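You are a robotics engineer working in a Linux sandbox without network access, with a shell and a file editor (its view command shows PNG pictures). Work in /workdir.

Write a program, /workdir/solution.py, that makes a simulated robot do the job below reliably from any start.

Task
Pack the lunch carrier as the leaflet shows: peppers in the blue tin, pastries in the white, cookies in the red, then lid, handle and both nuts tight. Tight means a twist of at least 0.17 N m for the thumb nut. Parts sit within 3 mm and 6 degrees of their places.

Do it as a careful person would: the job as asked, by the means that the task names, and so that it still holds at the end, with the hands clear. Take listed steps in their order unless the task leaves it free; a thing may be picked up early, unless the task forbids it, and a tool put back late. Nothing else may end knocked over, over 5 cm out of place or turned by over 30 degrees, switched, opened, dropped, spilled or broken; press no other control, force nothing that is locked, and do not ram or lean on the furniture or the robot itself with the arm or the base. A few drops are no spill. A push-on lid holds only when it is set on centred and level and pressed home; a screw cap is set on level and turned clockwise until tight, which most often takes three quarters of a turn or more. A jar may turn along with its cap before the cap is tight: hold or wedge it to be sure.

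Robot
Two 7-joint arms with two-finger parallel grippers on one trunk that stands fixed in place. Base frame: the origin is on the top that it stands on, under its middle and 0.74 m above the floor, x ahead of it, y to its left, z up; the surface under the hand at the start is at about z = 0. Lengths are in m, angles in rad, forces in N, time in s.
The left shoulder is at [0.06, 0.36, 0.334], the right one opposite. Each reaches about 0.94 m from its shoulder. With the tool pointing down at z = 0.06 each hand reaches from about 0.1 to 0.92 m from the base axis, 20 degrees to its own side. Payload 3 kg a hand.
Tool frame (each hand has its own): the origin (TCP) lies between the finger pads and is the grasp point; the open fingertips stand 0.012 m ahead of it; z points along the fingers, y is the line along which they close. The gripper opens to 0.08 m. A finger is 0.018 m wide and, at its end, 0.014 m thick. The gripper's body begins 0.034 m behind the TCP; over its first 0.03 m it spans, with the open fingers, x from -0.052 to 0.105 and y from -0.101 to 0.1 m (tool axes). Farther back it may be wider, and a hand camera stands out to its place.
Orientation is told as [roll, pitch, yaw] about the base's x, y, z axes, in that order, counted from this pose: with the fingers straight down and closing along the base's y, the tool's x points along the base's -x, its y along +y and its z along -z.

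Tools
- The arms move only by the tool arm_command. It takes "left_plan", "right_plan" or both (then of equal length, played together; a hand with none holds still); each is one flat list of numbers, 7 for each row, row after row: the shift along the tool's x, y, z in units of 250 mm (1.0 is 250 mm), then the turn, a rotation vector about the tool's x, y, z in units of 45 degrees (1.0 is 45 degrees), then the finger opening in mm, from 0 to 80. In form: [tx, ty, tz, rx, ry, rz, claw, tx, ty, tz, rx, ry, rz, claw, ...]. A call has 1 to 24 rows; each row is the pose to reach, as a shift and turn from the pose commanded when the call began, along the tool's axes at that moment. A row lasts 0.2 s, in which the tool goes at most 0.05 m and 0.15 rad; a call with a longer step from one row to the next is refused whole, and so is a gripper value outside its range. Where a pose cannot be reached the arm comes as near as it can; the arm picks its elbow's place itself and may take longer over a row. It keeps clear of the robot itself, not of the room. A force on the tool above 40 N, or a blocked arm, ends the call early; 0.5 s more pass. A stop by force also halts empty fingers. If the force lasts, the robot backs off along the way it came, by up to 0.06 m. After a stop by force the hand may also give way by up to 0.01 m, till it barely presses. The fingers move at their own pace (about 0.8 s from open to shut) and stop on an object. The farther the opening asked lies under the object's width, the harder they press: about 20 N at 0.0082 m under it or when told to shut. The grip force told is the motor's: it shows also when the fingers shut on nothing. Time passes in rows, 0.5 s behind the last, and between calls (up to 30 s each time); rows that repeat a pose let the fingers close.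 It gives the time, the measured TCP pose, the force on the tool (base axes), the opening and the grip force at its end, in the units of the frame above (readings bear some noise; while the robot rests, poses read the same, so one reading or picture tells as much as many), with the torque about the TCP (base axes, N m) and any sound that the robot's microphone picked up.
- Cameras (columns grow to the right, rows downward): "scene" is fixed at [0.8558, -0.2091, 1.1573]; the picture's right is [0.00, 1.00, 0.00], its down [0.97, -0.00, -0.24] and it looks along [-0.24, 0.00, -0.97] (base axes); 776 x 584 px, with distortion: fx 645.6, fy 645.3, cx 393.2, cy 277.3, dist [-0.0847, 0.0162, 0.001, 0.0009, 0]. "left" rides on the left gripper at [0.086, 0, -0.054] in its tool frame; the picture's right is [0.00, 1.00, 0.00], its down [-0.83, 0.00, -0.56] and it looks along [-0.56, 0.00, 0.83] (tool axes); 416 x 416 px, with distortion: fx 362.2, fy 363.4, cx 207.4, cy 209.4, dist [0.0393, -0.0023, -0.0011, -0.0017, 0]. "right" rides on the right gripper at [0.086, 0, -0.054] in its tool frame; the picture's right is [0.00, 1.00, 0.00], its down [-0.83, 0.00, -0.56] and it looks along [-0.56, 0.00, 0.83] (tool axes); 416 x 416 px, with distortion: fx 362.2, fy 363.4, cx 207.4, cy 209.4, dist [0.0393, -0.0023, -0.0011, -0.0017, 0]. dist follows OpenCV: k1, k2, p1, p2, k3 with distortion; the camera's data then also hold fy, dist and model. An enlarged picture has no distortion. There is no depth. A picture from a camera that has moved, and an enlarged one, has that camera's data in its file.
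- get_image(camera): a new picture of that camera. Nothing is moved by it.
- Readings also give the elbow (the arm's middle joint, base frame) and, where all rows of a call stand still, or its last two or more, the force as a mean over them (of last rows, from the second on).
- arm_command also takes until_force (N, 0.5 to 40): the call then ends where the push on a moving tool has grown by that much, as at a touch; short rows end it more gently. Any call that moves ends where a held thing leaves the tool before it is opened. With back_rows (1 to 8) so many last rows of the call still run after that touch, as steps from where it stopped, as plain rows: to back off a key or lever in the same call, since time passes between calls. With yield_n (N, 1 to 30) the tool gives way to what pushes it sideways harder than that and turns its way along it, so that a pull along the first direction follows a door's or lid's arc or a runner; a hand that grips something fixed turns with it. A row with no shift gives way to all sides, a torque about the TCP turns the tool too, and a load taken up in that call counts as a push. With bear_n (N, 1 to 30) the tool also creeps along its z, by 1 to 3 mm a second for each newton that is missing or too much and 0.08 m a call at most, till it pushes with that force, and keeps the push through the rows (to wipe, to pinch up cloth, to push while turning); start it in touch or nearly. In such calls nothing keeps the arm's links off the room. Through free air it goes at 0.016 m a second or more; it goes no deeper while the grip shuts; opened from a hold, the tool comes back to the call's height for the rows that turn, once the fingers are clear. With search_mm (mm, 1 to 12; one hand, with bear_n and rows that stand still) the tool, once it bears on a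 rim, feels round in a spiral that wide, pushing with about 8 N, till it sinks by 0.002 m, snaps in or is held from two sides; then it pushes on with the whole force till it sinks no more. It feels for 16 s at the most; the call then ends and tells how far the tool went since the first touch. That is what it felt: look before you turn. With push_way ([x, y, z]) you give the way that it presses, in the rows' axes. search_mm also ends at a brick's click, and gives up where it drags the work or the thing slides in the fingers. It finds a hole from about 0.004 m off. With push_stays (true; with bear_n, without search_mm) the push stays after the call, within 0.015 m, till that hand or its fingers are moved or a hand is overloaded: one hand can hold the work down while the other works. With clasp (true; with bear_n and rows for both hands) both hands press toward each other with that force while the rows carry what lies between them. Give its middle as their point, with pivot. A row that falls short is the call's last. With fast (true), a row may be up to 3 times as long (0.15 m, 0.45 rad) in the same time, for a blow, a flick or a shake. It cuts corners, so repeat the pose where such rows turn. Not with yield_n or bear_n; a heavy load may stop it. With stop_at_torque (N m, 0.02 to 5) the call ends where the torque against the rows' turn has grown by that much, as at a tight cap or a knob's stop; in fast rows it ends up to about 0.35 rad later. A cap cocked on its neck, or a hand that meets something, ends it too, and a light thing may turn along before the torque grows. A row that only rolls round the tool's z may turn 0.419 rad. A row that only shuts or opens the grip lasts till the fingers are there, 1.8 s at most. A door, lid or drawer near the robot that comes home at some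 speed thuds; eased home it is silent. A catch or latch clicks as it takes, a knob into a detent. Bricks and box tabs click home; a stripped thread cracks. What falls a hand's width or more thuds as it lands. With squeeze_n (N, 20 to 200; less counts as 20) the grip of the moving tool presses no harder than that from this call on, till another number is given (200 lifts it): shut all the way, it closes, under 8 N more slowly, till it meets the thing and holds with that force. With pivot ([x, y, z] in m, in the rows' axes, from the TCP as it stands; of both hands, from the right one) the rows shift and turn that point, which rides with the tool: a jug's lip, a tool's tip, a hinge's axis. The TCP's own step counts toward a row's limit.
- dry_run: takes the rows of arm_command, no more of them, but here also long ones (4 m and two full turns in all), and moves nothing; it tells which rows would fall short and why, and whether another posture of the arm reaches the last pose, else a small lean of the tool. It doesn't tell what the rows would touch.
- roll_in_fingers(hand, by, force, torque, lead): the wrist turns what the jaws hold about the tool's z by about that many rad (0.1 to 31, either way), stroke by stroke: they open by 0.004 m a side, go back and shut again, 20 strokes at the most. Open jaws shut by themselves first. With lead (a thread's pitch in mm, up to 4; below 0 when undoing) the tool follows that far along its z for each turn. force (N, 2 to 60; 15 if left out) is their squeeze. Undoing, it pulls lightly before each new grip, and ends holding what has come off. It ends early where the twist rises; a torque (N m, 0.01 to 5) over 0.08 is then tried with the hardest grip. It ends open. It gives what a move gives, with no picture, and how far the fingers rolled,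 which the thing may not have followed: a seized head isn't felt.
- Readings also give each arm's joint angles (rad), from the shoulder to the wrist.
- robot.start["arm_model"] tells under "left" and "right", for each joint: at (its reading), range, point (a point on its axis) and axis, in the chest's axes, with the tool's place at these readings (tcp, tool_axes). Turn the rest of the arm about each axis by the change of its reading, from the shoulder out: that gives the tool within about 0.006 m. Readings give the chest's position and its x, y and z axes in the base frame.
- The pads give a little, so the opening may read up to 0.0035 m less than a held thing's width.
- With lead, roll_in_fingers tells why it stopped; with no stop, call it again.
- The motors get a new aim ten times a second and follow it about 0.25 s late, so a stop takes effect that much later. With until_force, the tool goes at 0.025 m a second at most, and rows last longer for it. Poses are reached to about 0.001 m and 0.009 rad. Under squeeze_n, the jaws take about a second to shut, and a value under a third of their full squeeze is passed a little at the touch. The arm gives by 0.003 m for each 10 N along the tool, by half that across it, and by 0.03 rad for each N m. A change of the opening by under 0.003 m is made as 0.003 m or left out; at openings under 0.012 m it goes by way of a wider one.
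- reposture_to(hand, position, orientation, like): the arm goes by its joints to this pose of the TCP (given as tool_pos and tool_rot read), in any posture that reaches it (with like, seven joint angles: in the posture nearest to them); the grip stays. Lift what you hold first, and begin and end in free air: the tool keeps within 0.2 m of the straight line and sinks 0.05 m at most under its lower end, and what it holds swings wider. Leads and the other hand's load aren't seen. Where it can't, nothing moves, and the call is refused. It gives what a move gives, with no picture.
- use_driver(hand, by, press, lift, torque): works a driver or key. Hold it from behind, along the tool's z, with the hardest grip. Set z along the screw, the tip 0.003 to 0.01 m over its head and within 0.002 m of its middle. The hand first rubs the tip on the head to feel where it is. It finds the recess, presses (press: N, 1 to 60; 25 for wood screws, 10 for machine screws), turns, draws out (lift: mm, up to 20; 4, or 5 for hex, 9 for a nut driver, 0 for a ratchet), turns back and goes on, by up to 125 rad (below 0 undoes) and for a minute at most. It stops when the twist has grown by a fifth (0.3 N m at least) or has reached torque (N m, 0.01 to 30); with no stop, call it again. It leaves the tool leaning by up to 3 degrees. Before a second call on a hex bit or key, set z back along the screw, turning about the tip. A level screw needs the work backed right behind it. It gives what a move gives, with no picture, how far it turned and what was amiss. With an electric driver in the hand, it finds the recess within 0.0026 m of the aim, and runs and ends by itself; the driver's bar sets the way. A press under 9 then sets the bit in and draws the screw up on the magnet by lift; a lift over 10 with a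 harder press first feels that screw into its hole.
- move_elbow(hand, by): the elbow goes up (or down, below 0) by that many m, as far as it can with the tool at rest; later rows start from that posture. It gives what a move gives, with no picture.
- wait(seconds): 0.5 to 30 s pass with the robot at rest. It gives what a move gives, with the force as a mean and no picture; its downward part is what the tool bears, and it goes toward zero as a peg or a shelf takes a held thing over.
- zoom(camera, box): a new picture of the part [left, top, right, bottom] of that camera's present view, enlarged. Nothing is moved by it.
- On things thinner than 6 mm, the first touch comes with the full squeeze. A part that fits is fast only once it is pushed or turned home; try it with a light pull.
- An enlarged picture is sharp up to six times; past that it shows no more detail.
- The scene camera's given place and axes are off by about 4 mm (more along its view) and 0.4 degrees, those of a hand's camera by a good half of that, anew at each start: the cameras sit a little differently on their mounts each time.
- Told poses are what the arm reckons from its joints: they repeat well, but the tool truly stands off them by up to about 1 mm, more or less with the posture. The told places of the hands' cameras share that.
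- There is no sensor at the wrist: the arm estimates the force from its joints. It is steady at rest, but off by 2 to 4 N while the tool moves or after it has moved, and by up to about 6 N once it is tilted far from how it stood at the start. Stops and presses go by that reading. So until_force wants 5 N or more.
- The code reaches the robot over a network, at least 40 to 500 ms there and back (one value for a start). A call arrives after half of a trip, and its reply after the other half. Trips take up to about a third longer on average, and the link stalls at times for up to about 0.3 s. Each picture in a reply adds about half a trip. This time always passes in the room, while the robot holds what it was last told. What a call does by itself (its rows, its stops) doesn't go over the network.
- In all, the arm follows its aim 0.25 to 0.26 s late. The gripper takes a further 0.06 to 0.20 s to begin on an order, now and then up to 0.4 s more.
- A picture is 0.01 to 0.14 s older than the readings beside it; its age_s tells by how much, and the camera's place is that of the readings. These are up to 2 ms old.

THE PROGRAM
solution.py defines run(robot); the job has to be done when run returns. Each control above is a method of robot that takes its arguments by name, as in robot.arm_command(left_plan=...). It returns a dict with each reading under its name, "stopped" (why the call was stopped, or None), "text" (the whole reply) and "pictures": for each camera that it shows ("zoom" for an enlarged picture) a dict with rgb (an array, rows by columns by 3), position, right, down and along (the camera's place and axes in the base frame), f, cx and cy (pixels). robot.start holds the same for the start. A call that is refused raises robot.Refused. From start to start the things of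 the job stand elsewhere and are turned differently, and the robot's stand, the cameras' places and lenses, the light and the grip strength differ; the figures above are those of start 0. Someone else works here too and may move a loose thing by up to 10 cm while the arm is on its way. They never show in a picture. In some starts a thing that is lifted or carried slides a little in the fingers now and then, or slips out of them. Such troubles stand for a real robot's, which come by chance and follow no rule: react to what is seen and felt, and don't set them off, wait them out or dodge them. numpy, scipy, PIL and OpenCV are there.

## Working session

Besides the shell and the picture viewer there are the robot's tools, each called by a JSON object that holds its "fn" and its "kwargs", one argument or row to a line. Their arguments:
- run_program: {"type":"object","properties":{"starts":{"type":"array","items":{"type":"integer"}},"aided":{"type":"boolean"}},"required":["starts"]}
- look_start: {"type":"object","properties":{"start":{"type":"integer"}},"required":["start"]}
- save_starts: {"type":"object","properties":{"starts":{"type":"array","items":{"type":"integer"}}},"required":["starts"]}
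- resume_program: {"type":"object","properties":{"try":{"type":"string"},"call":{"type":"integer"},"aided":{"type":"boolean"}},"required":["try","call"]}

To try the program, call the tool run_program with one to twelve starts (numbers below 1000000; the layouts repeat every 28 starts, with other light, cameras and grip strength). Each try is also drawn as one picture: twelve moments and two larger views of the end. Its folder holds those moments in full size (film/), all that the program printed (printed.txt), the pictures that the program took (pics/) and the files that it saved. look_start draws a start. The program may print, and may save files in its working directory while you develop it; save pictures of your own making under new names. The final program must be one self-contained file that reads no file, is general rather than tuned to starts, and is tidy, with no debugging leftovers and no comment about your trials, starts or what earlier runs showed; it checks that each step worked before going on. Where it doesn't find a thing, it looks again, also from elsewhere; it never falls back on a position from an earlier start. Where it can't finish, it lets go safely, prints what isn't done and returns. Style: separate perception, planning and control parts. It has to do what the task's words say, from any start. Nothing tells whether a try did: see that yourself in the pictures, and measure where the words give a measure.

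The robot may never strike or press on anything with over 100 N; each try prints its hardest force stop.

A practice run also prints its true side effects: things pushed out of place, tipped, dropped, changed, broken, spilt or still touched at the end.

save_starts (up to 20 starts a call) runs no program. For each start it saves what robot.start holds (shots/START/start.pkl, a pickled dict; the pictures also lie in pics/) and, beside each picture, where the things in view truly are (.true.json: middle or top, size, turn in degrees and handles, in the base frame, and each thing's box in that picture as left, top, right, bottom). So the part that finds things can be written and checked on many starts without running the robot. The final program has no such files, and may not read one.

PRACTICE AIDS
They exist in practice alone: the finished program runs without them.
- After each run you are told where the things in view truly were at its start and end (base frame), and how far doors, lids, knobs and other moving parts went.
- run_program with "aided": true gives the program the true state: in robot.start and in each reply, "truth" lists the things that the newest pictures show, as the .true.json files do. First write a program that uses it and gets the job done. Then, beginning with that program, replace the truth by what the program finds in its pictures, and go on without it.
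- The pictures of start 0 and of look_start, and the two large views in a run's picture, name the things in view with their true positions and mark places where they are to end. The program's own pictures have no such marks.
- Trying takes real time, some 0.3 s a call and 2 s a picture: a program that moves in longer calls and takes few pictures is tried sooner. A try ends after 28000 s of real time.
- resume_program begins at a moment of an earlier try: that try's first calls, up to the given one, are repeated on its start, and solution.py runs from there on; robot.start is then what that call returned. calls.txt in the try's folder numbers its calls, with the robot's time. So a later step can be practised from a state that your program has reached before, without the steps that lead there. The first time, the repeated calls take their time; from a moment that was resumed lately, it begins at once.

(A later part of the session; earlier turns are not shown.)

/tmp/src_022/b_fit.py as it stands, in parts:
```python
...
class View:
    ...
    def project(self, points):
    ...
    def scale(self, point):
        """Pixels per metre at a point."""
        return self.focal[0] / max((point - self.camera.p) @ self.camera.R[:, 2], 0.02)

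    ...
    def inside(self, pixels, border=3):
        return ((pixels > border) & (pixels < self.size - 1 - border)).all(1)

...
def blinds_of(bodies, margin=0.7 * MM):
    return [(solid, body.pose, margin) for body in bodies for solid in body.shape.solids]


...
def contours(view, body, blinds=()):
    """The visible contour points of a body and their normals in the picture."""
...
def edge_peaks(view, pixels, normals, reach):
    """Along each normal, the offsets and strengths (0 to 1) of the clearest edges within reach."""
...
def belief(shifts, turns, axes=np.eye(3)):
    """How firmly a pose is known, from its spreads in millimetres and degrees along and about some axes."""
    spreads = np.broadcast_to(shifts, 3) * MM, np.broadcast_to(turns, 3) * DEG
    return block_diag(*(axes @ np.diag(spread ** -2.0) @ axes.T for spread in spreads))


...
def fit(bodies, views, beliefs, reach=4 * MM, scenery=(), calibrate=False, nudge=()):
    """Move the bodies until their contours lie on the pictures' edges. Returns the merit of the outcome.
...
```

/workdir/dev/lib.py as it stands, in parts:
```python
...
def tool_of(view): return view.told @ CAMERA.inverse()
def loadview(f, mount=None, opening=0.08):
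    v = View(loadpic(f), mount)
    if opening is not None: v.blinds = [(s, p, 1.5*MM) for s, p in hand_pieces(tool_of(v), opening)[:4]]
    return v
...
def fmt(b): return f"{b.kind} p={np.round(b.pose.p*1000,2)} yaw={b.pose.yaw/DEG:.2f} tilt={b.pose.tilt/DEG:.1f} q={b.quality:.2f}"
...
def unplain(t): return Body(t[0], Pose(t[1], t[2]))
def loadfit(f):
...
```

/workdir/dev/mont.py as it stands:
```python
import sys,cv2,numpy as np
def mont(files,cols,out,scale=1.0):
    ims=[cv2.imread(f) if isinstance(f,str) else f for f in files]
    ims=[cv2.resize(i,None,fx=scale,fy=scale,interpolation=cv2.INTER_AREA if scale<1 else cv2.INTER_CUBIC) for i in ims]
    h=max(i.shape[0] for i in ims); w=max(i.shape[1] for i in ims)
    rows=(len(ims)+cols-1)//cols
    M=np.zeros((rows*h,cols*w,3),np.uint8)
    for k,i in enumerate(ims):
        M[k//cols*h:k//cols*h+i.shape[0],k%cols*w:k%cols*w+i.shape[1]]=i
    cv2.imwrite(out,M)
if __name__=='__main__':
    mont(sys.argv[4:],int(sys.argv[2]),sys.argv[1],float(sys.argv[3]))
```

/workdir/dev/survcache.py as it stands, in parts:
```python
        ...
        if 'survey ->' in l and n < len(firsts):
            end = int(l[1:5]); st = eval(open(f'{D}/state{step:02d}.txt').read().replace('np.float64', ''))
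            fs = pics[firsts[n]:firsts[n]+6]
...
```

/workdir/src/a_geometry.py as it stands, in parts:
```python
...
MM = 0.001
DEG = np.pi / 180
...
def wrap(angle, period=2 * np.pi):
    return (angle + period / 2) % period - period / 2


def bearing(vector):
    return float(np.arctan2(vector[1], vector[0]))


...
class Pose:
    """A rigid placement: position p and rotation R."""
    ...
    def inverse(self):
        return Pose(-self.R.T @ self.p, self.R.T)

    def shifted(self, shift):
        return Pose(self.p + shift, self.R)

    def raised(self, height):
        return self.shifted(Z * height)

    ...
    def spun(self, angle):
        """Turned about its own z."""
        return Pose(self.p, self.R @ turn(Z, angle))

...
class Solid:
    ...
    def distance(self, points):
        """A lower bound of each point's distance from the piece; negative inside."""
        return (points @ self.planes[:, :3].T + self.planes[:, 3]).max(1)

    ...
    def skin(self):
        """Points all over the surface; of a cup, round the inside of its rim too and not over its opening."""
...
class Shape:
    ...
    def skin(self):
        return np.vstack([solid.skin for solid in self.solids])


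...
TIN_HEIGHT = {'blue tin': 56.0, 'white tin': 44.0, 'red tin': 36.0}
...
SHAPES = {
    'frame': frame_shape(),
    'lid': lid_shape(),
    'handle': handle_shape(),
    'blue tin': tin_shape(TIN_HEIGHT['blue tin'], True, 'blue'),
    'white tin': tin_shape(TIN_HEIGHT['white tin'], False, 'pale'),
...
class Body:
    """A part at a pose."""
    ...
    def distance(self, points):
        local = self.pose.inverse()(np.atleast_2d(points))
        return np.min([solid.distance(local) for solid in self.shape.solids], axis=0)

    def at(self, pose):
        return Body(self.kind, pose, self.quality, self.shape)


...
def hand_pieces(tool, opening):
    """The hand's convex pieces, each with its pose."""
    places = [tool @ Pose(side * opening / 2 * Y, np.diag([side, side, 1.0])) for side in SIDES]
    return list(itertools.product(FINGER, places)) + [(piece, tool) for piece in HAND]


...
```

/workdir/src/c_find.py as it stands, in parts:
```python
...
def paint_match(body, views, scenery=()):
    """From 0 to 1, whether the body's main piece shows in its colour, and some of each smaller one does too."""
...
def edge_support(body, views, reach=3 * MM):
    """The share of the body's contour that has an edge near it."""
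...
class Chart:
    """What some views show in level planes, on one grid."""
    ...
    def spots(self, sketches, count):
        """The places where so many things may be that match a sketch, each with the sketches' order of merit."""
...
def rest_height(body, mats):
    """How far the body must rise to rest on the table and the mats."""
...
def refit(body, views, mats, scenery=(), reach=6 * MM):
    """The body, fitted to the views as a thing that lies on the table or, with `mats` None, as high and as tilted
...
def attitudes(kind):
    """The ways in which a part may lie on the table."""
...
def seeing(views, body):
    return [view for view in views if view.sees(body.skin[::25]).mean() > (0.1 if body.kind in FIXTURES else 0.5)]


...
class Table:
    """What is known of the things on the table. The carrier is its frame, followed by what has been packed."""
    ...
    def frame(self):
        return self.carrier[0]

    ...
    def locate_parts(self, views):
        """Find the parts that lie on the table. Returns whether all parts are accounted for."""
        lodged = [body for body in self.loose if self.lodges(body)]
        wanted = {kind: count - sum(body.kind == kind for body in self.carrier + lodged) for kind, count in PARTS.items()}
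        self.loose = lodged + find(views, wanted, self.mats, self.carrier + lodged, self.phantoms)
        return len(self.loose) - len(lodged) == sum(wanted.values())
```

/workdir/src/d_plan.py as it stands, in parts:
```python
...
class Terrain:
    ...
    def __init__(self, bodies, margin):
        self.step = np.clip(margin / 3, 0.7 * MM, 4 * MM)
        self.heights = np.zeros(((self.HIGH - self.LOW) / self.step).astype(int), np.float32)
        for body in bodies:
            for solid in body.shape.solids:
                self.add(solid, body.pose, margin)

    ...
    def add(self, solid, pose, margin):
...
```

```bash
cd /workdir; cat > dev/surv.py <<'E'
"""surv.py [regex] : re-run locate_parts on the cached surveys and compare with the truth"""
import os; os.environ['OMP_NUM_THREADS'] = os.environ['OPENBLAS_NUM_THREADS'] = '1'
import sys, re; sys.path.insert(0,'/workdir/dev')
from lib import *
cv2.setNumThreads(1)
S = pickle.load(open('/workdir/v/surveys.pkl', 'rb'))
def setup(s, more=False):
    V = [loadview(f, Pose(*s['arms']['left' if 'left' in f else 'right'][:2])) for f in s['files'] + (s['more'] if more else [])]
    for k in range(0, len(V) - 1, 2):
        for a, b in ((k, k + 1), (k + 1, k)): V[a].blinds += [(so, p, 2 * MM) for so, p in hand_pieces(tool_of(V[b]), 0.08)]
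    T = Table(); T.carrier = [unplain(t) for t in s['carrier']]; T.fixtures = [unplain(t) for t in s['fixtures']]
    return V, T
mid = lambda b: b.pose((b.shape.skin.min(0) + b.shape.skin.max(0)) / 2)
def judge(s):
    V, T = setup(s)
    t0 = time.process_time(); ok = T.locate_parts(V); out = []
    fr = [t for t in s['truth'] if t[0] == 'frame']
    truth = [t for t in s['truth'] if t[0] != 'frame' and np.linalg.norm((t[1] - (fr[0][1] if fr else T.frame.centre))[:2]) > 0.085]
    used = set()
    for k, c, yaw, tilt in truth:
        cand = [b for b in T.loose if b.kind == k and np.linalg.norm((mid(b) - c)[:2]) < 0.02]
        if not cand: out.append(f'{k} MISSING at {c} tilt {tilt}'); continue
        b = cand[0]; used.add(b); e = np.linalg.norm((mid(b) - c)[:2]) / MM
        dy = 0 if b.shape.round or b.fallen else wrap(b.pose.yaw / DEG - yaw, 180)
        if e > 3.5 or abs(dy) > 3 or abs(b.pose.tilt / DEG - tilt) > 8 or b.quality < 0.5: out.append(f"{k} err {e:.1f} yaw {dy:.1f} tilt {b.pose.tilt / DEG:.0f}/{tilt} q{b.quality:.2f}")
    out += [f'EXTRA {fmt(b)}' for b in T.loose if b not in used]
    return f"{s['name']} {ok} cpu {time.process_time() - t0:.0f} " + '; '.join(out)
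if __name__ == '__main__':
    from multiprocessing import Pool
    with Pool(2) as p:
        for r in p.imap(judge, [s for s in S if re.search((sys.argv + ['.'])[1], s['name'])]): print(r, flush=True)
E
time timeout 570 python3 dev/surv.py | tee /tmp/surv0.txt | cut -c1-250
```

```text
022_start0@32 False cpu 14 pepper MISSING at [ 0.638 -0.098  0.019] tilt 86; EXTRA nut p=[581.38 137.45   8.  ] yaw=0.00 tilt=0.0 q=0.83; EXTRA nut p=[601.63 274.24  19.08] yaw=-6.60 tilt=102.1 q=0.73
022_start0@140 False cpu 15 pepper MISSING at [ 0.64  -0.059  0.027] tilt 86; pepper err 1.1 yaw 0.0 tilt 100/86 q0.44; EXTRA nut p=[581.43 137.14   8.  ] yaw=0.00 tilt=0.0 q=0.83; EXTRA nut p=[609.28 270.6    6.11] yaw=-1.82 tilt=34.8 q=0.79
022_start10@22 True cpu 15 EXTRA nut p=[638.16 383.13  12.71] yaw=42.74 tilt=94.6 q=0.80; EXTRA nut p=[414.81 377.46  -0.  ] yaw=0.09 tilt=0.0 q=0.68
022_start13@23 True cpu 19 EXTRA nut p=[426.11 246.86   8.  ] yaw=-0.00 tilt=0.0 q=0.78; EXTRA nut p=[590.7  270.57  13.26] yaw=45.47 tilt=100.5 q=0.71
022_start13@203 True cpu 12 EXTRA nut p=[426.18 247.     8.  ] yaw=-0.00 tilt=0.0 q=0.78; EXTRA nut p=[591.63 270.07  13.18] yaw=55.73 tilt=102.1 q=0.71
022_start13@226 True cpu 12 EXTRA nut p=[426.22 247.04   8.  ] yaw=0.00 tilt=0.0 q=0.77; EXTRA nut p=[591.72 270.21  12.97] yaw=53.74 tilt=101.1 q=0.72
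022_start13@249 True cpu 12 EXTRA nut p=[426.11 247.15   8.  ] yaw=-0.00 tilt=0.0 q=0.75; EXTRA nut p=[597.11 276.22  -0.23] yaw=0.17 tilt=7.6 q=0.72
022_start22@23 True cpu 15 handle err 3.7 yaw 0.0 tilt 94/94 q0.61; EXTRA nut p=[509.12 225.74   8.  ] yaw=-0.00 tilt=0.0 q=0.83; EXTRA nut p=[636.85 160.72  21.33] yaw=10.66 tilt=103.9 q=0.82
022_start22@248 True cpu 11 EXTRA nut p=[508.96 225.44   8.  ] yaw=-0.00 tilt=0.0 q=0.82; EXTRA nut p=[643.01 161.41   8.  ] yaw=-0.00 tilt=0.0 q=0.69
022_start22@305 True cpu 11 EXTRA nut p=[509.1  225.69   8.  ] yaw=-0.00 tilt=0.0 q=0.83; EXTRA nut p=[643.31 161.65   8.  ] yaw=-0.00 tilt=0.0 q=0.69
022_start22@362 True cpu 11 EXTRA nut p=[509.   225.75   8.  ] yaw=-0.00 tilt=0.0 q=0.82; EXTRA nut p=[636.12 164.43  21.25] yaw=-21.14 tilt=99.0 q=0.69
024_start11@24 True cpu 18 pepper err 4.7 yaw 0.0 tilt 0/0 q0.64; pepper err 5.8 yaw 0.0 tilt 0/0 q0.56; pepper err 3.9 yaw 0.0 tilt 82/86 q0.72; pastry err 4.2 yaw 0.0 tilt 0/0 q0.87; cookie err 4.2 yaw 0.0 tilt 0/0 q0.85; cookie err 4.2 yaw 0.0 til
024_start12@24 True cpu 17 pepper err 2.2 yaw 0.0 tilt 87/0 q0.40; EXTRA nut p=[480.59 284.25   0.  ] yaw=0.00 tilt=0.0 q=0.86; EXTRA nut p=[579.34 181.34   8.  ] yaw=-0.00 tilt=0.0 q=0.83
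024_start14@24 True cpu 17 EXTRA nut p=[647.66 115.19   8.  ] yaw=0.00 tilt=0.0 q=0.82; EXTRA nut p=[491.5  205.88   8.  ] yaw=-0.00 tilt=0.0 q=0.71
024_start15@25 True cpu 17 EXTRA nut p=[395.89 228.97   8.  ] yaw=-0.00 tilt=0.0 q=0.85; EXTRA nut p=[391.56 167.74   8.  ] yaw=-0.00 tilt=0.0 q=0.84
024_start16@24 True cpu 18 white tin err 3.6 yaw -0.9 tilt 0/0 q0.66; pepper err 2.5 yaw 0.0 tilt 88/86 q0.46; EXTRA nut p=[569.61 287.63  -0.  ] yaw=0.00 tilt=0.0 q=0.87; EXTRA nut p=[484.09 108.37   8.  ] yaw=0.00 tilt=0.0 q=0.68
024_start2@34 False cpu 17 pepper MISSING at [ 0.656 -0.1    0.019] tilt 86; pepper err 2.6 yaw 0.0 tilt 80/86 q0.43; EXTRA nut p=[470.51 116.84   8.  ] yaw=0.00 tilt=0.0 q=0.86; EXTRA nut p=[516.43 269.41   7.04] yaw=-7.86 tilt=28.9 q=0.74
024_start3@25 False cpu 17 pepper MISSING at [0.641 0.303 0.019] tilt 86; EXTRA nut p=[424.45 205.35   8.  ] yaw=0.00 tilt=0.0 q=0.84; EXTRA nut p=[625.84 148.47  21.27] yaw=0.57 tilt=105.4 q=0.81
024_start4@25 True cpu 18 pepper err 2.5 yaw 0.0 tilt 87/86 q0.43; EXTRA nut p=[496.84 214.77   8.  ] yaw=-0.00 tilt=0.0 q=0.84; EXTRA nut p=[613.1  269.05  13.75] yaw=48.14 tilt=102.0 q=0.71
024_start5@24 True cpu 16 pepper err 1.4 yaw 0.0 tilt 79/86 q0.41; pepper err 1.4 yaw 0.0 tilt 100/86 q0.40; EXTRA nut p=[510.73 288.87   0.  ] yaw=-0.00 tilt=0.0 q=0.84; EXTRA nut p=[632.55 221.38  21.04] yaw=-11.35 tilt=100.6 q=0.81
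024_start6@25 True cpu 17 EXTRA nut p=[634.28 289.13  -0.  ] yaw=-0.00 tilt=0.0 q=0.80; EXTRA nut p=[536.71 147.59   8.  ] yaw=-0.00 tilt=0.0 q=0.70
024_start7@24 True cpu 18 EXTRA nut p=[624.76 268.71   5.69] yaw=-5.87 tilt=24.3 q=0.74; EXTRA nut p=[448.41 131.38   8.  ] yaw=-0.00 tilt=0.0 q=0.74
024_start9@24 True cpu 17 EXTRA nut p=[386.01 241.35   8.  ] yaw=-0.00 tilt=0.0 q=0.81; EXTRA nut p=[420.34 166.09   8.  ] yaw=0.00 tilt=0.0 q=0.78
025_start11@24 True cpu 17 pepper err 5.0 yaw 0.0 tilt 0/0 q0.64; pepper err 5.8 yaw 0.0 tilt 0/0 q0.56; pepper err 6.0 yaw 0.0 tilt 87/86 q0.42; pepper err 3.7 yaw 0.0 tilt 11/14 q0.72; pastry err 3.6 yaw 0.0 tilt 0/0 q0.86; pastry err 4.4 yaw 0.0 t
025_start11@254 True cpu 18 pepper err 4.1 yaw 0.0 tilt 1/0 q0.57; pastry err 4.3 yaw 0.0 tilt 0/0 q0.86; cookie err 4.3 yaw 0.0 tilt 0/0 q0.86; cookie err 4.2 yaw 0.0 tilt 19/16 q0.84; cookie err 3.7 yaw 0.0 tilt 0/0 q0.87; handle err 4.5 yaw -0.3 t
025_start11@382 True cpu 12 cookie err 4.3 yaw 0.0 tilt 0/0 q0.84; cookie err 4.5 yaw 0.0 tilt 19/16 q0.85; cookie err 3.7 yaw 0.0 tilt 0/0 q0.87; handle err 4.6 yaw -0.3 tilt 0/0 q0.71; EXTRA nut p=[632.71 130.21   8.  ] yaw=0.00 tilt=0.0 q=0.64; EX
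025_start11@449 True cpu 9 cookie err 4.5 yaw 0.0 tilt 0/0 q0.84; cookie err 4.2 yaw 0.0 tilt 19/16 q0.83; cookie err 3.7 yaw 0.0 tilt 0/0 q0.87; handle err 4.5 yaw -0.3 tilt 0/0 q0.71; EXTRA nut p=[632.87 130.28   8.  ] yaw=0.00 tilt=0.0 q=0.65; EXT
025_start13@24 True cpu 19 EXTRA nut p=[425.67 246.69   8.  ] yaw=-0.00 tilt=0.0 q=0.77; EXTRA nut p=[594.37 272.04   3.84] yaw=-1.34 tilt=18.3 q=0.74
025_start13@197 True cpu 12 EXTRA nut p=[429.7  242.65  21.6 ] yaw=132.70 tilt=112.0 q=0.75; EXTRA nut p=[594.63 272.4    3.75] yaw=1.20 tilt=16.2 q=0.71
025_start13@224 True cpu 13 EXTRA nut p=[425.73 246.84   8.  ] yaw=-0.00 tilt=0.0 q=0.78; EXTRA nut p=[590.5  270.03  13.43] yaw=51.03 tilt=101.2 q=0.72
025_start13@247 True cpu 13 EXTRA nut p=[425.69 246.82   8.  ] yaw=-0.00 tilt=0.0 q=0.73; EXTRA nut p=[594.2  271.98   3.8 ] yaw=-1.89 tilt=18.8 q=0.72
025_start13@402 True cpu 8 EXTRA nut p=[425.68 246.92   8.  ] yaw=-0.00 tilt=0.0 q=0.75; EXTRA nut p=[596.52 275.97  -0.35] yaw=0.06 tilt=6.7 q=0.72
025_start13@418 True cpu 8 EXTRA nut p=[425.68 246.85   8.  ] yaw=0.00 tilt=0.0 q=0.75; EXTRA nut p=[590.93 269.99  13.07] yaw=52.94 tilt=102.2 q=0.72
025_start13@433 True cpu 8 EXTRA nut p=[425.72 246.72   8.  ] yaw=-0.00 tilt=0.0 q=0.78; EXTRA nut p=[594.52 272.38   3.72] yaw=2.02 tilt=15.9 q=0.71
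025_start14@24 True cpu 16 EXTRA nut p=[647.73 115.14   8.  ] yaw=0.00 tilt=0.0 q=0.82; EXTRA nut p=[491.58 205.76   8.  ] yaw=0.00 tilt=0.0 q=0.70
025_start22@25 True cpu 18 EXTRA nut p=[509.33 225.63   8.  ] yaw=-0.00 tilt=0.0 q=0.83; EXTRA nut p=[636.78 161.55  21.37] yaw=1.30 tilt=104.3 q=0.81
025_start22@251 False cpu 9 cookie MISSING at [-14.108  19.595 -60.729] tilt 0; EXTRA nut p=[509.35 225.56   8.  ] yaw=-0.00 tilt=0.0 q=0.81; EXTRA nut p=[643.16 161.66   8.  ] yaw=-0.00 tilt=0.0 q=0.65
025_start22@279 False cpu 9 cookie MISSING at [-14.108  19.595 -60.729] tilt 0; EXTRA nut p=[509.31 225.62   8.  ] yaw=-0.00 tilt=0.0 q=0.82; EXTRA nut p=[643.14 161.72   8.  ] yaw=-0.00 tilt=0.0 q=0.67
025_start22@326 False cpu 9 cookie MISSING at [-14.108  19.595 -60.729] tilt 0; EXTRA nut p=[509.36 225.62   8.  ] yaw=-0.00 tilt=0.0 q=0.82; EXTRA nut p=[643.18 161.82   8.  ] yaw=-0.00 tilt=0.0 q=0.67
025_start22@348 False cpu 9 cookie MISSING at [-14.108  19.595 -60.729] tilt 0; EXTRA nut p=[509.28 225.45   8.  ] yaw=-0.00 tilt=0.0 q=0.82; EXTRA nut p=[643.01 161.54   8.  ] yaw=-0.00 tilt=0.0 q=0.65
025_start22@370 False cpu 8 cookie MISSING at [-14.108  19.595 -60.729] tilt 0; EXTRA nut p=[509.38 225.47   8.  ] yaw=-0.00 tilt=0.0 q=0.83; EXTRA nut p=[643.24 161.63   8.  ] yaw=-0.00 tilt=0.0 q=0.69
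027_start13@24 True cpu 18 red tin err 3.7 yaw -0.1 tilt 8/5 q0.68; EXTRA nut p=[425.93 246.86   8.  ] yaw=-0.00 tilt=0.0 q=0.77; EXTRA nut p=[594.25 271.78   4.31] yaw=-2.87 tilt=20.1 q=0.73
027_start13@384 True cpu 1 EXTRA nut p=[246.72  57.34  12.9 ] yaw=-11.09 tilt=95.9 q=0.38
027_start13@399 True cpu 1 EXTRA nut p=[ 461.73 -173.59   12.24] yaw=-4.14 tilt=90.7 q=0.41
027_start13@416 True cpu 1 EXTRA nut p=[677.84  35.48  14.27] yaw=178.48 tilt=112.6 q=0.61
027_start17@25 True cpu 17 EXTRA nut p=[531.21 212.5    8.  ] yaw=-0.00 tilt=0.0 q=0.86; EXTRA nut p=[624.01 286.1   -0.  ] yaw=0.00 tilt=0.0 q=0.82
027_start17@380 True cpu 1 EXTRA nut p=[623.12 287.11  -0.  ] yaw=0.00 tilt=0.0 q=0.82
027_start22@25 True cpu 16 EXTRA nut p=[509.34 225.68   8.  ] yaw=-0.00 tilt=0.0 q=0.83; EXTRA nut p=[636.82 161.52  21.38] yaw=1.73 tilt=104.2 q=0.81
027_start22@518 True cpu 0 
027_start22@552 True cpu 0 
027_start22@599 True cpu 0 
027_start27@24 True cpu 17 EXTRA nut p=[393.88 185.16   8.  ] yaw=-0.00 tilt=0.0 q=0.84; EXTRA nut p=[626.21  79.9   21.46] yaw=13.39 tilt=103.5 q=0.80
027_start27@519 True cpu 0 
028_start16@24 True cpu 18 white tin err 4.3 yaw -0.9 tilt 0/0 q0.66; red tin err 4.0 yaw 0.5 tilt 6/5 q0.77; pepper err 2.5 yaw 0.0 tilt 88/86 q0.46; lid err 3.8 yaw 0.0 tilt 0/0 q0.91; EXTRA nut p=[569.73 287.83  -0.  ] yaw=0.00 tilt=0.0 q=0.87; EX
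028_start16@47 True cpu 18 white tin err 4.2 yaw -0.8 tilt 0/0 q0.60; red tin err 3.9 yaw 0.5 tilt 6/5 q0.76; pepper err 2.2 yaw 0.0 tilt 88/86 q0.47; lid err 3.9 yaw 0.0 tilt 0/0 q0.91; EXTRA nut p=[569.86 287.88  -0.  ] yaw=0.00 tilt=0.0 q=0.86; EX
028_start16@249 True cpu 12 red tin err 4.0 yaw 0.3 tilt 0/0 q0.74; lid err 4.1 yaw 0.0 tilt 0/0 q0.91; EXTRA nut p=[569.83 287.99  -0.  ] yaw=0.00 tilt=0.0 q=0.86; EXTRA nut p=[484.11 108.82   8.  ] yaw=0.00 tilt=0.0 q=0.69
028_start16@274 True cpu 12 red tin err 4.0 yaw 0.0 tilt 1/0 q0.75; lid err 3.9 yaw 0.0 tilt 0/0 q0.91; EXTRA nut p=[569.92 288.04  -0.  ] yaw=0.00 tilt=0.0 q=0.87; EXTRA nut p=[484.19 108.73   8.  ] yaw=-0.00 tilt=0.0 q=0.66
028_start16@375 True cpu 8 lid err 4.0 yaw 0.0 tilt 0/0 q0.91; EXTRA nut p=[569.6  287.92  -0.  ] yaw=0.00 tilt=0.0 q=0.87; EXTRA nut p=[484.08 108.76   8.  ] yaw=-0.00 tilt=0.0 q=0.70
028_start18@25 True cpu 16 pepper err 0.9 yaw 0.0 tilt 80/86 q0.45; EXTRA nut p=[527.94 217.35   8.  ] yaw=-0.00 tilt=0.0 q=0.85; EXTRA nut p=[412.86 170.4    8.  ] yaw=-0.00 tilt=0.0 q=0.84
028_start2@35 True cpu 16 pepper err 0.6 yaw 0.0 tilt 81/86 q0.43; pepper err 2.4 yaw 0.0 tilt 80/86 q0.44; EXTRA nut p=[470.9  117.06   8.  ] yaw=0.00 tilt=0.0 q=0.86; EXTRA nut p=[517.   269.54   7.03] yaw=-5.39 tilt=29.7 q=0.74
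028_start2@152 False cpu 15 pepper MISSING at [ 0.656 -0.1    0.019] tilt 86; EXTRA nut p=[470.79 117.06   8.  ] yaw=0.00 tilt=0.0 q=0.86; EXTRA nut p=[516.92 269.73   6.94] yaw=-7.48 tilt=29.3 q=0.73
028_start2@174 False cpu 14 pepper MISSING at [ 0.656 -0.1    0.019] tilt 86; EXTRA nut p=[470.87 117.01   8.  ] yaw=-0.00 tilt=0.0 q=0.86; EXTRA nut p=[517.21 269.54   7.05] yaw=-4.77 tilt=30.3 q=0.73
028_start2@188 False cpu 15 pepper MISSING at [ 0.656 -0.1    0.019] tilt 86; EXTRA nut p=[470.97 117.13   8.  ] yaw=-0.00 tilt=0.0 q=0.86; EXTRA nut p=[516.87 269.55   7.05] yaw=-7.17 tilt=30.2 q=0.74
028_start2@306 False cpu 11 EXTRA nut p=[470.95 117.08   8.  ] yaw=0.00 tilt=0.0 q=0.86; EXTRA nut p=[517.07 269.85   6.86] yaw=-7.13 tilt=27.8 q=0.75
028_start2@319 False cpu 11 EXTRA nut p=[470.96 117.03   8.  ] yaw=-0.00 tilt=0.0 q=0.86; EXTRA nut p=[517.02 269.79   6.93] yaw=-7.24 tilt=28.5 q=0.75
028_start2@333 False cpu 11 EXTRA nut p=[471.06 117.09   8.  ] yaw=0.00 tilt=0.0 q=0.86; EXTRA nut p=[517.27 269.67   6.81] yaw=-7.68 tilt=29.2 q=0.71
028_start2@348 False cpu 12 EXTRA nut p=[470.79 117.35   8.  ] yaw=-0.00 tilt=0.0 q=0.86; EXTRA nut p=[517.15 270.04   6.78] yaw=-3.86 tilt=29.1 q=0.74
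028_start6@25 True cpu 17 EXTRA nut p=[634.15 289.    -0.  ] yaw=-0.00 tilt=0.0 q=0.80; EXTRA nut p=[536.67 147.61   8.  ] yaw=-0.00 tilt=0.0 q=0.61
real	8m20.375s
user	14m0.722s
sys	0m12.443s
```

```bash
cd /workdir; cat > /tmp/d1.py <<'E'
import sys; sys.path.insert(0,'/workdir/dev')
from surv import *
ims=[]
for name, c in (('028_start2@152', (0.656,-0.1)), ('028_start2@35', (0.653,0.309)), ('024_start3@25', (0.641,0.303)), ('028_start18@25', (0.703,-0.007))):
    s = [x for x in S if x['name']==name][0]
    V, T = setup(s); chart = Chart(V); kind='pepper'; mats=T.mats
    sketches = [Body(kind, Pose(-rotation @ SHAPES[kind].centre, rotation)) for rotation in attitudes(kind)]
    sketches = [sketch.at(sketch.pose.raised(rest_height(sketch, []) + 0.004)) for sketch in sketches]
    sp = chart.spots(sketches[:1], 4)
    print(name, [(np.round(a[:2]*1000).astype(int).tolist()) for a,_ in sp])
    for shift, _ in sp:
        if np.linalg.norm(shift[:2]-c) < 0.03:
            G = [k.at(k.pose.shifted(shift)) for k in sketches]; W = seeing(V, G[0])
            print(' spot', shift, len(W), 'paint0', paint_match(G[0], W))
            for g in G:
                r = refit(g, W, mats)
                print('   ', f'{bearing(g.pose.R[:,2])/DEG:5.0f} e{edge_support(g, W):.2f} p{paint_match(g, W):.2f} ->', fmt(r), f'{bearing(r.pose.R[:,2])/DEG:.0f} paint {paint_match(r, W):.2f}', r.centre)
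    for v in V:
        p = v.project(np.r_[c, 0.02])[0]
        if v.inside(p[None], 10)[0]:
            x, y = p.astype(int); im = cv2.copyMakeBorder(v.rgb[:, :, ::-1].copy(), 40,40,40,40, 0)[y:y+80, x:x+80]; ims.append(im)
mont(ims, 6, '/tmp/a.jpg', 3)
E
python3 /tmp/d1.py
```

```text
028_start2@152 [[501, -194], [515, -144], [475, -160], [653, -110]]
 spot [ 0.653  -0.1098  0.    ] 2 paint0 0.8672086720867209
        0 e0.26 p0.85 -> pepper p=[656.41 -99.82   0.  ] yaw=0.00 tilt=0.0 q=0.26 -124 paint 0.65 [ 0.6564 -0.0998  0.0207]
        0 e0.24 p0.52 -> pepper p=[ 632.09 -103.52   16.47] yaw=-5.88 tilt=82.4 q=0.09 -6 paint 0.38 [ 0.6525 -0.1056  0.0192]
       30 e0.18 p0.28 -> pepper p=[ 638.16 -113.72   18.08] yaw=35.83 tilt=87.3 q=0.08 36 paint 0.31 [ 0.6549 -0.1016  0.019 ]
       60 e0.26 p0.34 -> pepper p=[ 645.05 -123.73   15.27] yaw=67.94 tilt=78.1 q=0.14 68 paint 0.45 [ 0.6528 -0.105   0.0195]
       90 e0.20 p0.44 -> pepper p=[ 644.93 -123.72   15.29] yaw=66.20 tilt=78.2 q=0.13 67 paint 0.43 [ 0.6527 -0.105   0.0195]
      120 e0.18 p0.40 -> pepper p=[ 671.17 -119.67   17.39] yaw=147.89 tilt=84.3 q=0.07 148 paint 0.30 [ 0.6537 -0.1088  0.0194]
      150 e0.29 p0.33 -> pepper p=[ 671.05 -119.55   17.13] yaw=148.48 tilt=83.7 q=0.06 148 paint 0.26 [ 0.6535 -0.1088  0.0194]
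      180 e0.23 p0.36 -> pepper p=[ 672.77 -105.93   20.7 ] yaw=-178.20 tilt=93.8 q=0.10 -178 paint 0.39 [ 0.6521 -0.1066  0.0193]
     -150 e0.23 p0.59 -> pepper p=[670.84 -93.89  18.98] yaw=-152.48 tilt=89.1 q=0.17 -153 paint 0.54 [ 0.6525 -0.1034  0.0193]
     -120 e0.22 p0.57 -> pepper p=[662.34 -94.62  17.36] yaw=-125.70 tilt=84.5 q=0.07 -126 paint 0.32 [ 0.6503 -0.1113  0.0193]
      -90 e0.23 p0.52 -> pepper p=[653.09 -82.95  19.2 ] yaw=-78.88 tilt=91.2 q=0.26 -78 paint 0.71 [ 0.6573 -0.1032  0.0188]
      -60 e0.26 p0.65 -> pepper p=[643.35 -82.35  17.53] yaw=-55.61 tilt=84.7 q=0.31 -56 paint 0.74 [ 0.655  -0.0994  0.0194]
      -30 e0.30 p0.48 -> pepper p=[636.84 -93.75  18.43] yaw=-34.30 tilt=87.9 q=0.22 -34 paint 0.91 [ 0.6539 -0.1054  0.0192]
028_start2@35 [[633, 211], [661, 25], [647, 303], [651, -93]]
 spot [0.6467 0.3027 0.    ] 2 paint0 0.65
        0 e0.39 p0.65 -> pepper p=[652.99 307.28  -0.  ] yaw=0.00 tilt=0.0 q=0.29 110 paint 0.65 [0.653  0.3073 0.0207]
        0 e0.45 p0.65 -> pepper p=[633.7  307.99  15.2 ] yaw=-3.65 tilt=79.7 q=0.44 -4 paint 0.65 [0.654  0.3067 0.0189]
       30 e0.42 p0.65 -> pepper p=[633.64 307.68  15.2 ] yaw=-2.65 tilt=79.7 q=0.44 -3 paint 0.65 [0.654  0.3067 0.0189]
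       60 e0.42 p0.65 -> pepper p=[649.75 287.6   16.75] yaw=78.38 tilt=83.5 q=0.62 78 paint 1.00 [0.6539 0.3077 0.0191]
       90 e0.34 p0.65 -> pepper p=[654.36 287.32  16.9 ] yaw=90.97 tilt=83.7 q=0.74 91 paint 1.00 [0.654  0.3079 0.0192]
      120 e0.40 p0.65 -> pepper p=[654.37 287.35  16.76] yaw=91.60 tilt=83.3 q=0.75 91 paint 1.00 [0.654  0.3079 0.0192]
      150 e0.40 p0.65 -> pepper p=[672.77 305.18  15.62] yaw=172.65 tilt=80.5 q=0.33 175 paint 0.65 [0.6524 0.307  0.019 ]
      180 e0.42 p0.65 -> pepper p=[672.49 305.25  15.65] yaw=175.76 tilt=80.5 q=0.34 175 paint 0.65 [0.6521 0.3069 0.0191]
     -150 e0.38 p0.65 -> pepper p=[670.25 315.7   16.77] yaw=-156.00 tilt=83.9 q=0.30 -157 paint 0.65 [0.6513 0.3076 0.019 ]
     -120 e0.37 p0.65 -> pepper p=[653.74 326.18  22.61] yaw=-92.34 tilt=99.6 q=0.40 -90 paint 0.65 [0.6538 0.3058 0.0192]
      -90 e0.40 p0.65 -> pepper p=[650.9  326.97  18.37] yaw=-81.51 tilt=87.9 q=0.37 -81 paint 0.65 [0.6541 0.3065 0.0191]
      -60 e0.41 p0.65 -> pepper p=[650.23 326.87  18.11] yaw=-78.38 tilt=87.1 q=0.37 -79 paint 0.65 [0.6542 0.3066 0.0192]
      -30 e0.40 p0.65 -> pepper p=[633.66 308.27  15.26] yaw=-3.62 tilt=79.9 q=0.44 -4 paint 0.65 [0.654  0.3067 0.0189]
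024_start3@25 [[632, 56], [548, 286], [650, -38], [632, 298]]
 spot [0.6325 0.298  0.    ] 2 paint0 0.65
        0 e0.44 p0.65 -> pepper p=[637.5  300.53  -0.  ] yaw=-0.00 tilt=0.0 q=0.26 131 paint 0.65 [0.6375 0.3005 0.0207]
        0 e0.56 p0.65 -> pepper p=[616.62 298.43  18.7 ] yaw=3.64 tilt=89.1 q=0.36 4 paint 0.65 [0.6373 0.2998 0.019 ]
       30 e0.47 p0.65 -> pepper p=[614.6  296.6   17.34] yaw=8.74 tilt=84.7 q=0.33 9 paint 0.65 [0.635  0.2997 0.0192]
       60 e0.40 p0.80 -> pepper p=[622.47 286.93  18.12] yaw=42.19 tilt=87.8 q=0.36 42 paint 0.80 [0.6378 0.3008 0.0189]
       90 e0.51 p0.65 -> pepper p=[634.1  279.89  17.  ] yaw=97.49 tilt=84.7 q=0.43 98 paint 0.95 [0.6314 0.3003 0.0189]
      120 e0.45 p0.77 -> pepper p=[649.41 284.54  19.79] yaw=130.09 tilt=91.8 q=0.28 131 paint 0.74 [0.6359 0.3002 0.0191]
      150 e0.42 p0.65 -> pepper p=[655.91 299.74  20.29] yaw=177.26 tilt=93.3 q=0.35 179 paint 0.65 [0.6352 0.3001 0.0191]
      180 e0.56 p0.65 -> pepper p=[655.53 300.22  20.21] yaw=-179.01 tilt=93.0 q=0.34 -179 paint 0.65 [0.6349 0.2998 0.0191]
     -150 e0.46 p0.65 -> pepper p=[655.48 300.25  19.63] yaw=-177.76 tilt=91.3 q=0.33 -179 paint 0.65 [0.6348 0.2999 0.0192]
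     -120 e0.34 p0.65 -> pepper p=[653.02 312.7   18.24] yaw=-144.57 tilt=88.0 q=0.26 -146 paint 0.65 [0.6359 0.3011 0.019 ]
      -90 e0.41 p0.65 -> pepper p=[628.68 317.12  19.79] yaw=-79.26 tilt=91.8 q=0.24 -78 paint 0.65 [0.6328 0.2968 0.0191]
      -60 e0.41 p0.65 -> pepper p=[629.04 317.75  19.94] yaw=-78.52 tilt=92.4 q=0.25 -80 paint 0.65 [0.6327 0.2974 0.0191]
      -30 e0.40 p0.65 -> pepper p=[616.37 298.75  18.52] yaw=2.28 tilt=88.5 q=0.35 3 paint 0.65 [0.637  0.2997 0.0191]
028_start18@25 [[489, 138], [617, 136], [667, 218], [455, 40], [477, -18], [701, -8]]
 spot [ 0.7015 -0.0077  0.    ] 2 paint0 0.65
        0 e0.61 p0.65 -> pepper p=[702.58  -7.54  -0.  ] yaw=0.00 tilt=0.0 q=0.34 42 paint 0.65 [ 0.7026 -0.0075  0.0207]
        0 e0.72 p0.65 -> pepper p=[682.68  -7.9   15.48] yaw=-0.25 tilt=80.3 q=0.45 -0 paint 0.65 [ 0.7031 -0.008   0.019 ]
       30 e0.62 p0.65 -> pepper p=[682.66  -8.03  15.51] yaw=-0.74 tilt=80.3 q=0.45 0 paint 0.65 [ 0.7031 -0.008   0.019 ]
       60 e0.59 p0.65 -> pepper p=[700.56 -26.81  19.59] yaw=85.09 tilt=91.7 q=0.36 87 paint 0.65 [ 0.7017 -0.0061  0.019 ]
       90 e0.48 p0.65 -> pepper p=[700.8  -26.29  19.84] yaw=87.51 tilt=92.4 q=0.36 87 paint 0.65 [ 0.7018 -0.0056  0.019 ]
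      120 e0.44 p0.65 -> pepper p=[720.97 -13.95  18.44] yaw=159.77 tilt=87.9 q=0.30 160 paint 0.65 [ 0.7015 -0.0068  0.0192]
      150 e0.53 p0.65 -> pepper p=[721.56 -11.69  18.37] yaw=167.26 tilt=88.1 q=0.37 168 paint 0.65 [ 0.7013 -0.0073  0.0191]
      180 e0.62 p0.65 -> pepper p=[721.52 -11.29  18.36] yaw=169.28 tilt=88.0 q=0.38 169 paint 0.65 [ 0.7012 -0.0073  0.0191]
     -150 e0.51 p0.65 -> pepper p=[722.34  -6.8   17.6 ] yaw=-175.75 tilt=86.0 q=0.38 -177 paint 0.65 [ 0.7017 -0.0079  0.019 ]
     -120 e0.51 p0.65 -> pepper p=[702.85  11.22  16.69] yaw=-92.72 tilt=83.8 q=0.37 -93 paint 0.65 [ 0.7019 -0.0093  0.0189]
      -90 e0.64 p0.65 -> pepper p=[702.98  11.32  16.86] yaw=-93.20 tilt=84.3 q=0.37 -93 paint 0.65 [ 0.7018 -0.0093  0.0189]
      -60 e0.54 p0.65 -> pepper p=[684.98   3.4   18.16] yaw=-28.71 tilt=87.6 q=0.36 -29 paint 0.65 [ 0.7031 -0.0065  0.019 ]
      -30 e0.62 p0.65 -> pepper p=[682.65  -7.92  15.47] yaw=0.74 tilt=80.3 q=0.45 -0 paint 0.65 [ 0.7031 -0.008   0.019 ]
```

View /tmp/a.jpg

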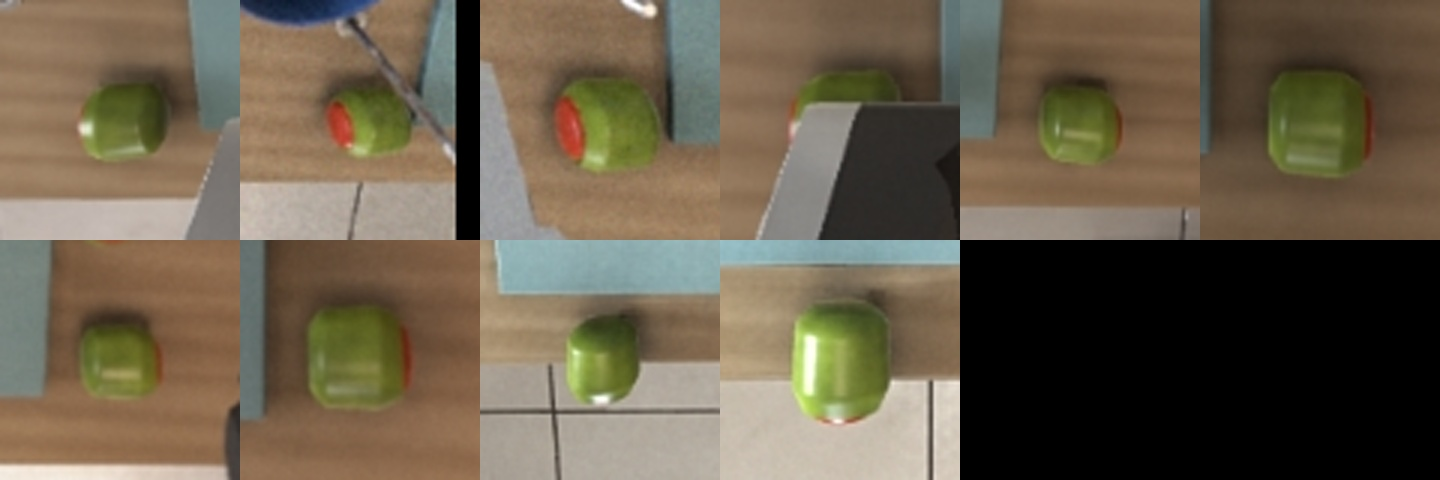

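```bash
cd /workdir; cat > /tmp/d2.py <<'E'
import sys; sys.path.insert(0,'/workdir/dev')
from lib import *
def detail(body, views, scenery=()):
    out = [np.zeros(0)]
    for view in views:
        points, normals = contours(view, body, blinds_of(scenery))
        keep = body.shape.solids[0].distance(body.pose.inverse()(points)) > 2 * MM
        if keep.any():
            tol = max(1.2, 0.6 * MM * view.scale(body.centre))
            offsets, peaks = edge_peaks(view, view.project(points[keep]), normals[keep], 2.5 * tol)
            out.append((peaks * np.exp(-0.5 * (offsets / tol) ** 2)).max(1))
    out = np.concatenate(out)
    return (out.mean() if len(out) else -1), len(out)
R = {}
for f in sorted(glob.glob('/workdir/runs/02[578]*/fit*.pkl')):
    d = pickle.load(open(f, 'rb'))
    if d['after'][0][0] not in TIN_HEIGHT: continue
    d = loadfit(f); b = d['after'][0]; V = d['views']; sc = d['after'][1:] + (d.get('scenery') or [])
    caller = f.split('_')[-1][:-4]
    if caller != 'pick':
        bs = [x.at(x.pose) for x in d['after']]
        fit(bs, V, [belief(0.3, 0.2)] * len(bs), 2 * MM, d.get('scenery') or []); b = bs[0]
    true = detail(b, V, sc); wrong = [detail(b.at(b.pose.spun(a * DEG)), V, sc) for a in range(15, 166, 10)]
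    R.setdefault(caller, []).append((round(true[0], 2), true[1], round(max(w[0] for w in wrong if w[1] > 15), 2), round(np.median([w[0] for w in wrong]), 2), b.kind[0], f.split('/')[-2][4:] + f.split('/')[-1][3:6]))
for k, v in R.items():
    v.sort(); print(k, len(v), 'lowest', v[:7]); print('    highest wrong', sorted(v, key=lambda t: -t[2])[:4], 'median true', np.median([t[0] for t in v]))
E
time python3 /tmp/d2.py | sed 's/np.float64//g; s/np.float32//g'
```

```text
pick 39 lowest [((0.1), 74, (0.55), (0.09), 'w', 'start2033'), ((0.16), 52, (0.11), (0.03), 'w', 'start6024'), ((0.17), 61, (0.15), (0.06), 'w', 'start16030'), ((0.23), 89, (0.1), (0.06), 'w', 'start17024'), ((0.24), 85, (0.2), (0.11), 'b', 'start17003'), ((0.26), 77, (0.08), (0.05), 'r', 'start13039'), ((0.26), 86, (0.41), (0.02), 'b', 'start2003')]
    highest wrong [((0.31), 26, (0.7), (0.08), 'r', 'start16043'), ((0.1), 74, (0.55), (0.09), 'w', 'start2033'), ((0.26), 86, (0.41), (0.02), 'b', 'start2003'), ((0.59), 30, (0.36), (0.09), 'r', 'start17037')] median true 0.47
holds 74 lowest [(-1, 0, (0.04), (0.0), 'b', 'start16008'), (-1, 0, (0.04), (0.01), 'w', 'start6025'), (-1, 0, (0.05), (-0.49), 'w', 'start16031'), (-1, 0, (0.05), (0.0), 'b', 'start6004'), (-1, 0, (0.05), (0.01), 'b', 'start16004'), (-1, 0, (0.05), (0.01), 'w', 'start17025'), (-1, 0, (0.05), (0.01), 'w', 'start22025')]
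    highest wrong [(-1, 0, (0.36), (0.09), 'w', 'start22028'), (-1, 0, (0.34), (0.08), 'w', 'start14031'), (-1, 0, (0.3), (0.08), 'w', 'start22027'), ((0.55), 12, (0.3), (-0.48), 'r', 'start13042')] median true -1.0
gauge 33 lowest [((0.07), 137, (0.26), (0.12), 'w', 'start2035'), ((0.4), 141, (0.09), (0.05), 'w', 'start6026'), ((0.46), 121, (0.19), (0.1), 'r', 'start13040'), ((0.49), 140, (0.15), (0.05), 'w', 'start11041'), ((0.51), 139, (0.14), (0.06), 'w', 'start16032'), ((0.51), 140, (0.15), (0.06), 'w', 'start17026'), ((0.52), 145, (0.15), (0.06), 'w', 'start14030')]
    highest wrong [((0.57), 137, (0.31), (0.09), 'b', 'start18005'), ((0.65), 138, (0.28), (0.09), 'b', 'start27005'), ((0.07), 137, (0.26), (0.12), 'w', 'start2035'), ((0.59), 203, (0.26), (0.08), 'b', 'start13005')] median true 0.6
confirm 24 lowest [((0.49), 154, (0.12), (0.08), 'w', 'start17028'), ((0.52), 152, (0.11), (0.08), 'w', 'start11043'), ((0.52), 169, (0.16), (0.1), 'r', 'start22041'), ((0.52), 169, (0.18), (0.11), 'r', 'start22042'), ((0.53), 177, (0.15), (0.07), 'w', 'start22029'), ((0.54), 177, (0.16), (0.1), 'r', 'start13043'), ((0.56), 148, (0.15), (0.09), 'r', 'start17041')]
    highest wrong [((0.52), 169, (0.18), (0.11), 'r', 'start22042'), ((0.62), 186, (0.18), (0.07), 'b', 'start13007'), ((0.56), 175, (0.17), (0.1), 'r', 'start27044'), ((0.57), 145, (0.17), (0.11), 'r', 'start11056')] median true 0.58
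check 9 lowest [((0.07), 178, (0.28), (0.08), 'w', 'start2037'), ((0.51), 142, (0.15), (0.09), 'r', 'start6042'), ((0.54), 158, (0.12), (0.08), 'w', 'start16034'), ((0.54), 189, (0.14), (0.08), 'b', 'start18007'), ((0.57), 152, (0.11), (0.05), 'w', 'start6028'), ((0.62), 159, (0.11), (0.05), 'b', 'start6007'), ((0.63), 153, (0.18), (0.09), 'r', 'start16054')]
    highest wrong [((0.07), 178, (0.28), (0.08), 'w', 'start2037'), ((0.63), 153, (0.18), (0.09), 'r', 'start16054'), ((0.7), 156, (0.17), (0.07), 'b', 'start16011'), ((0.51), 142, (0.15), (0.09), 'r', 'start6042')] median true 0.57
real	0m51.147s
user	0m35.547s
sys	0m0.245s
```

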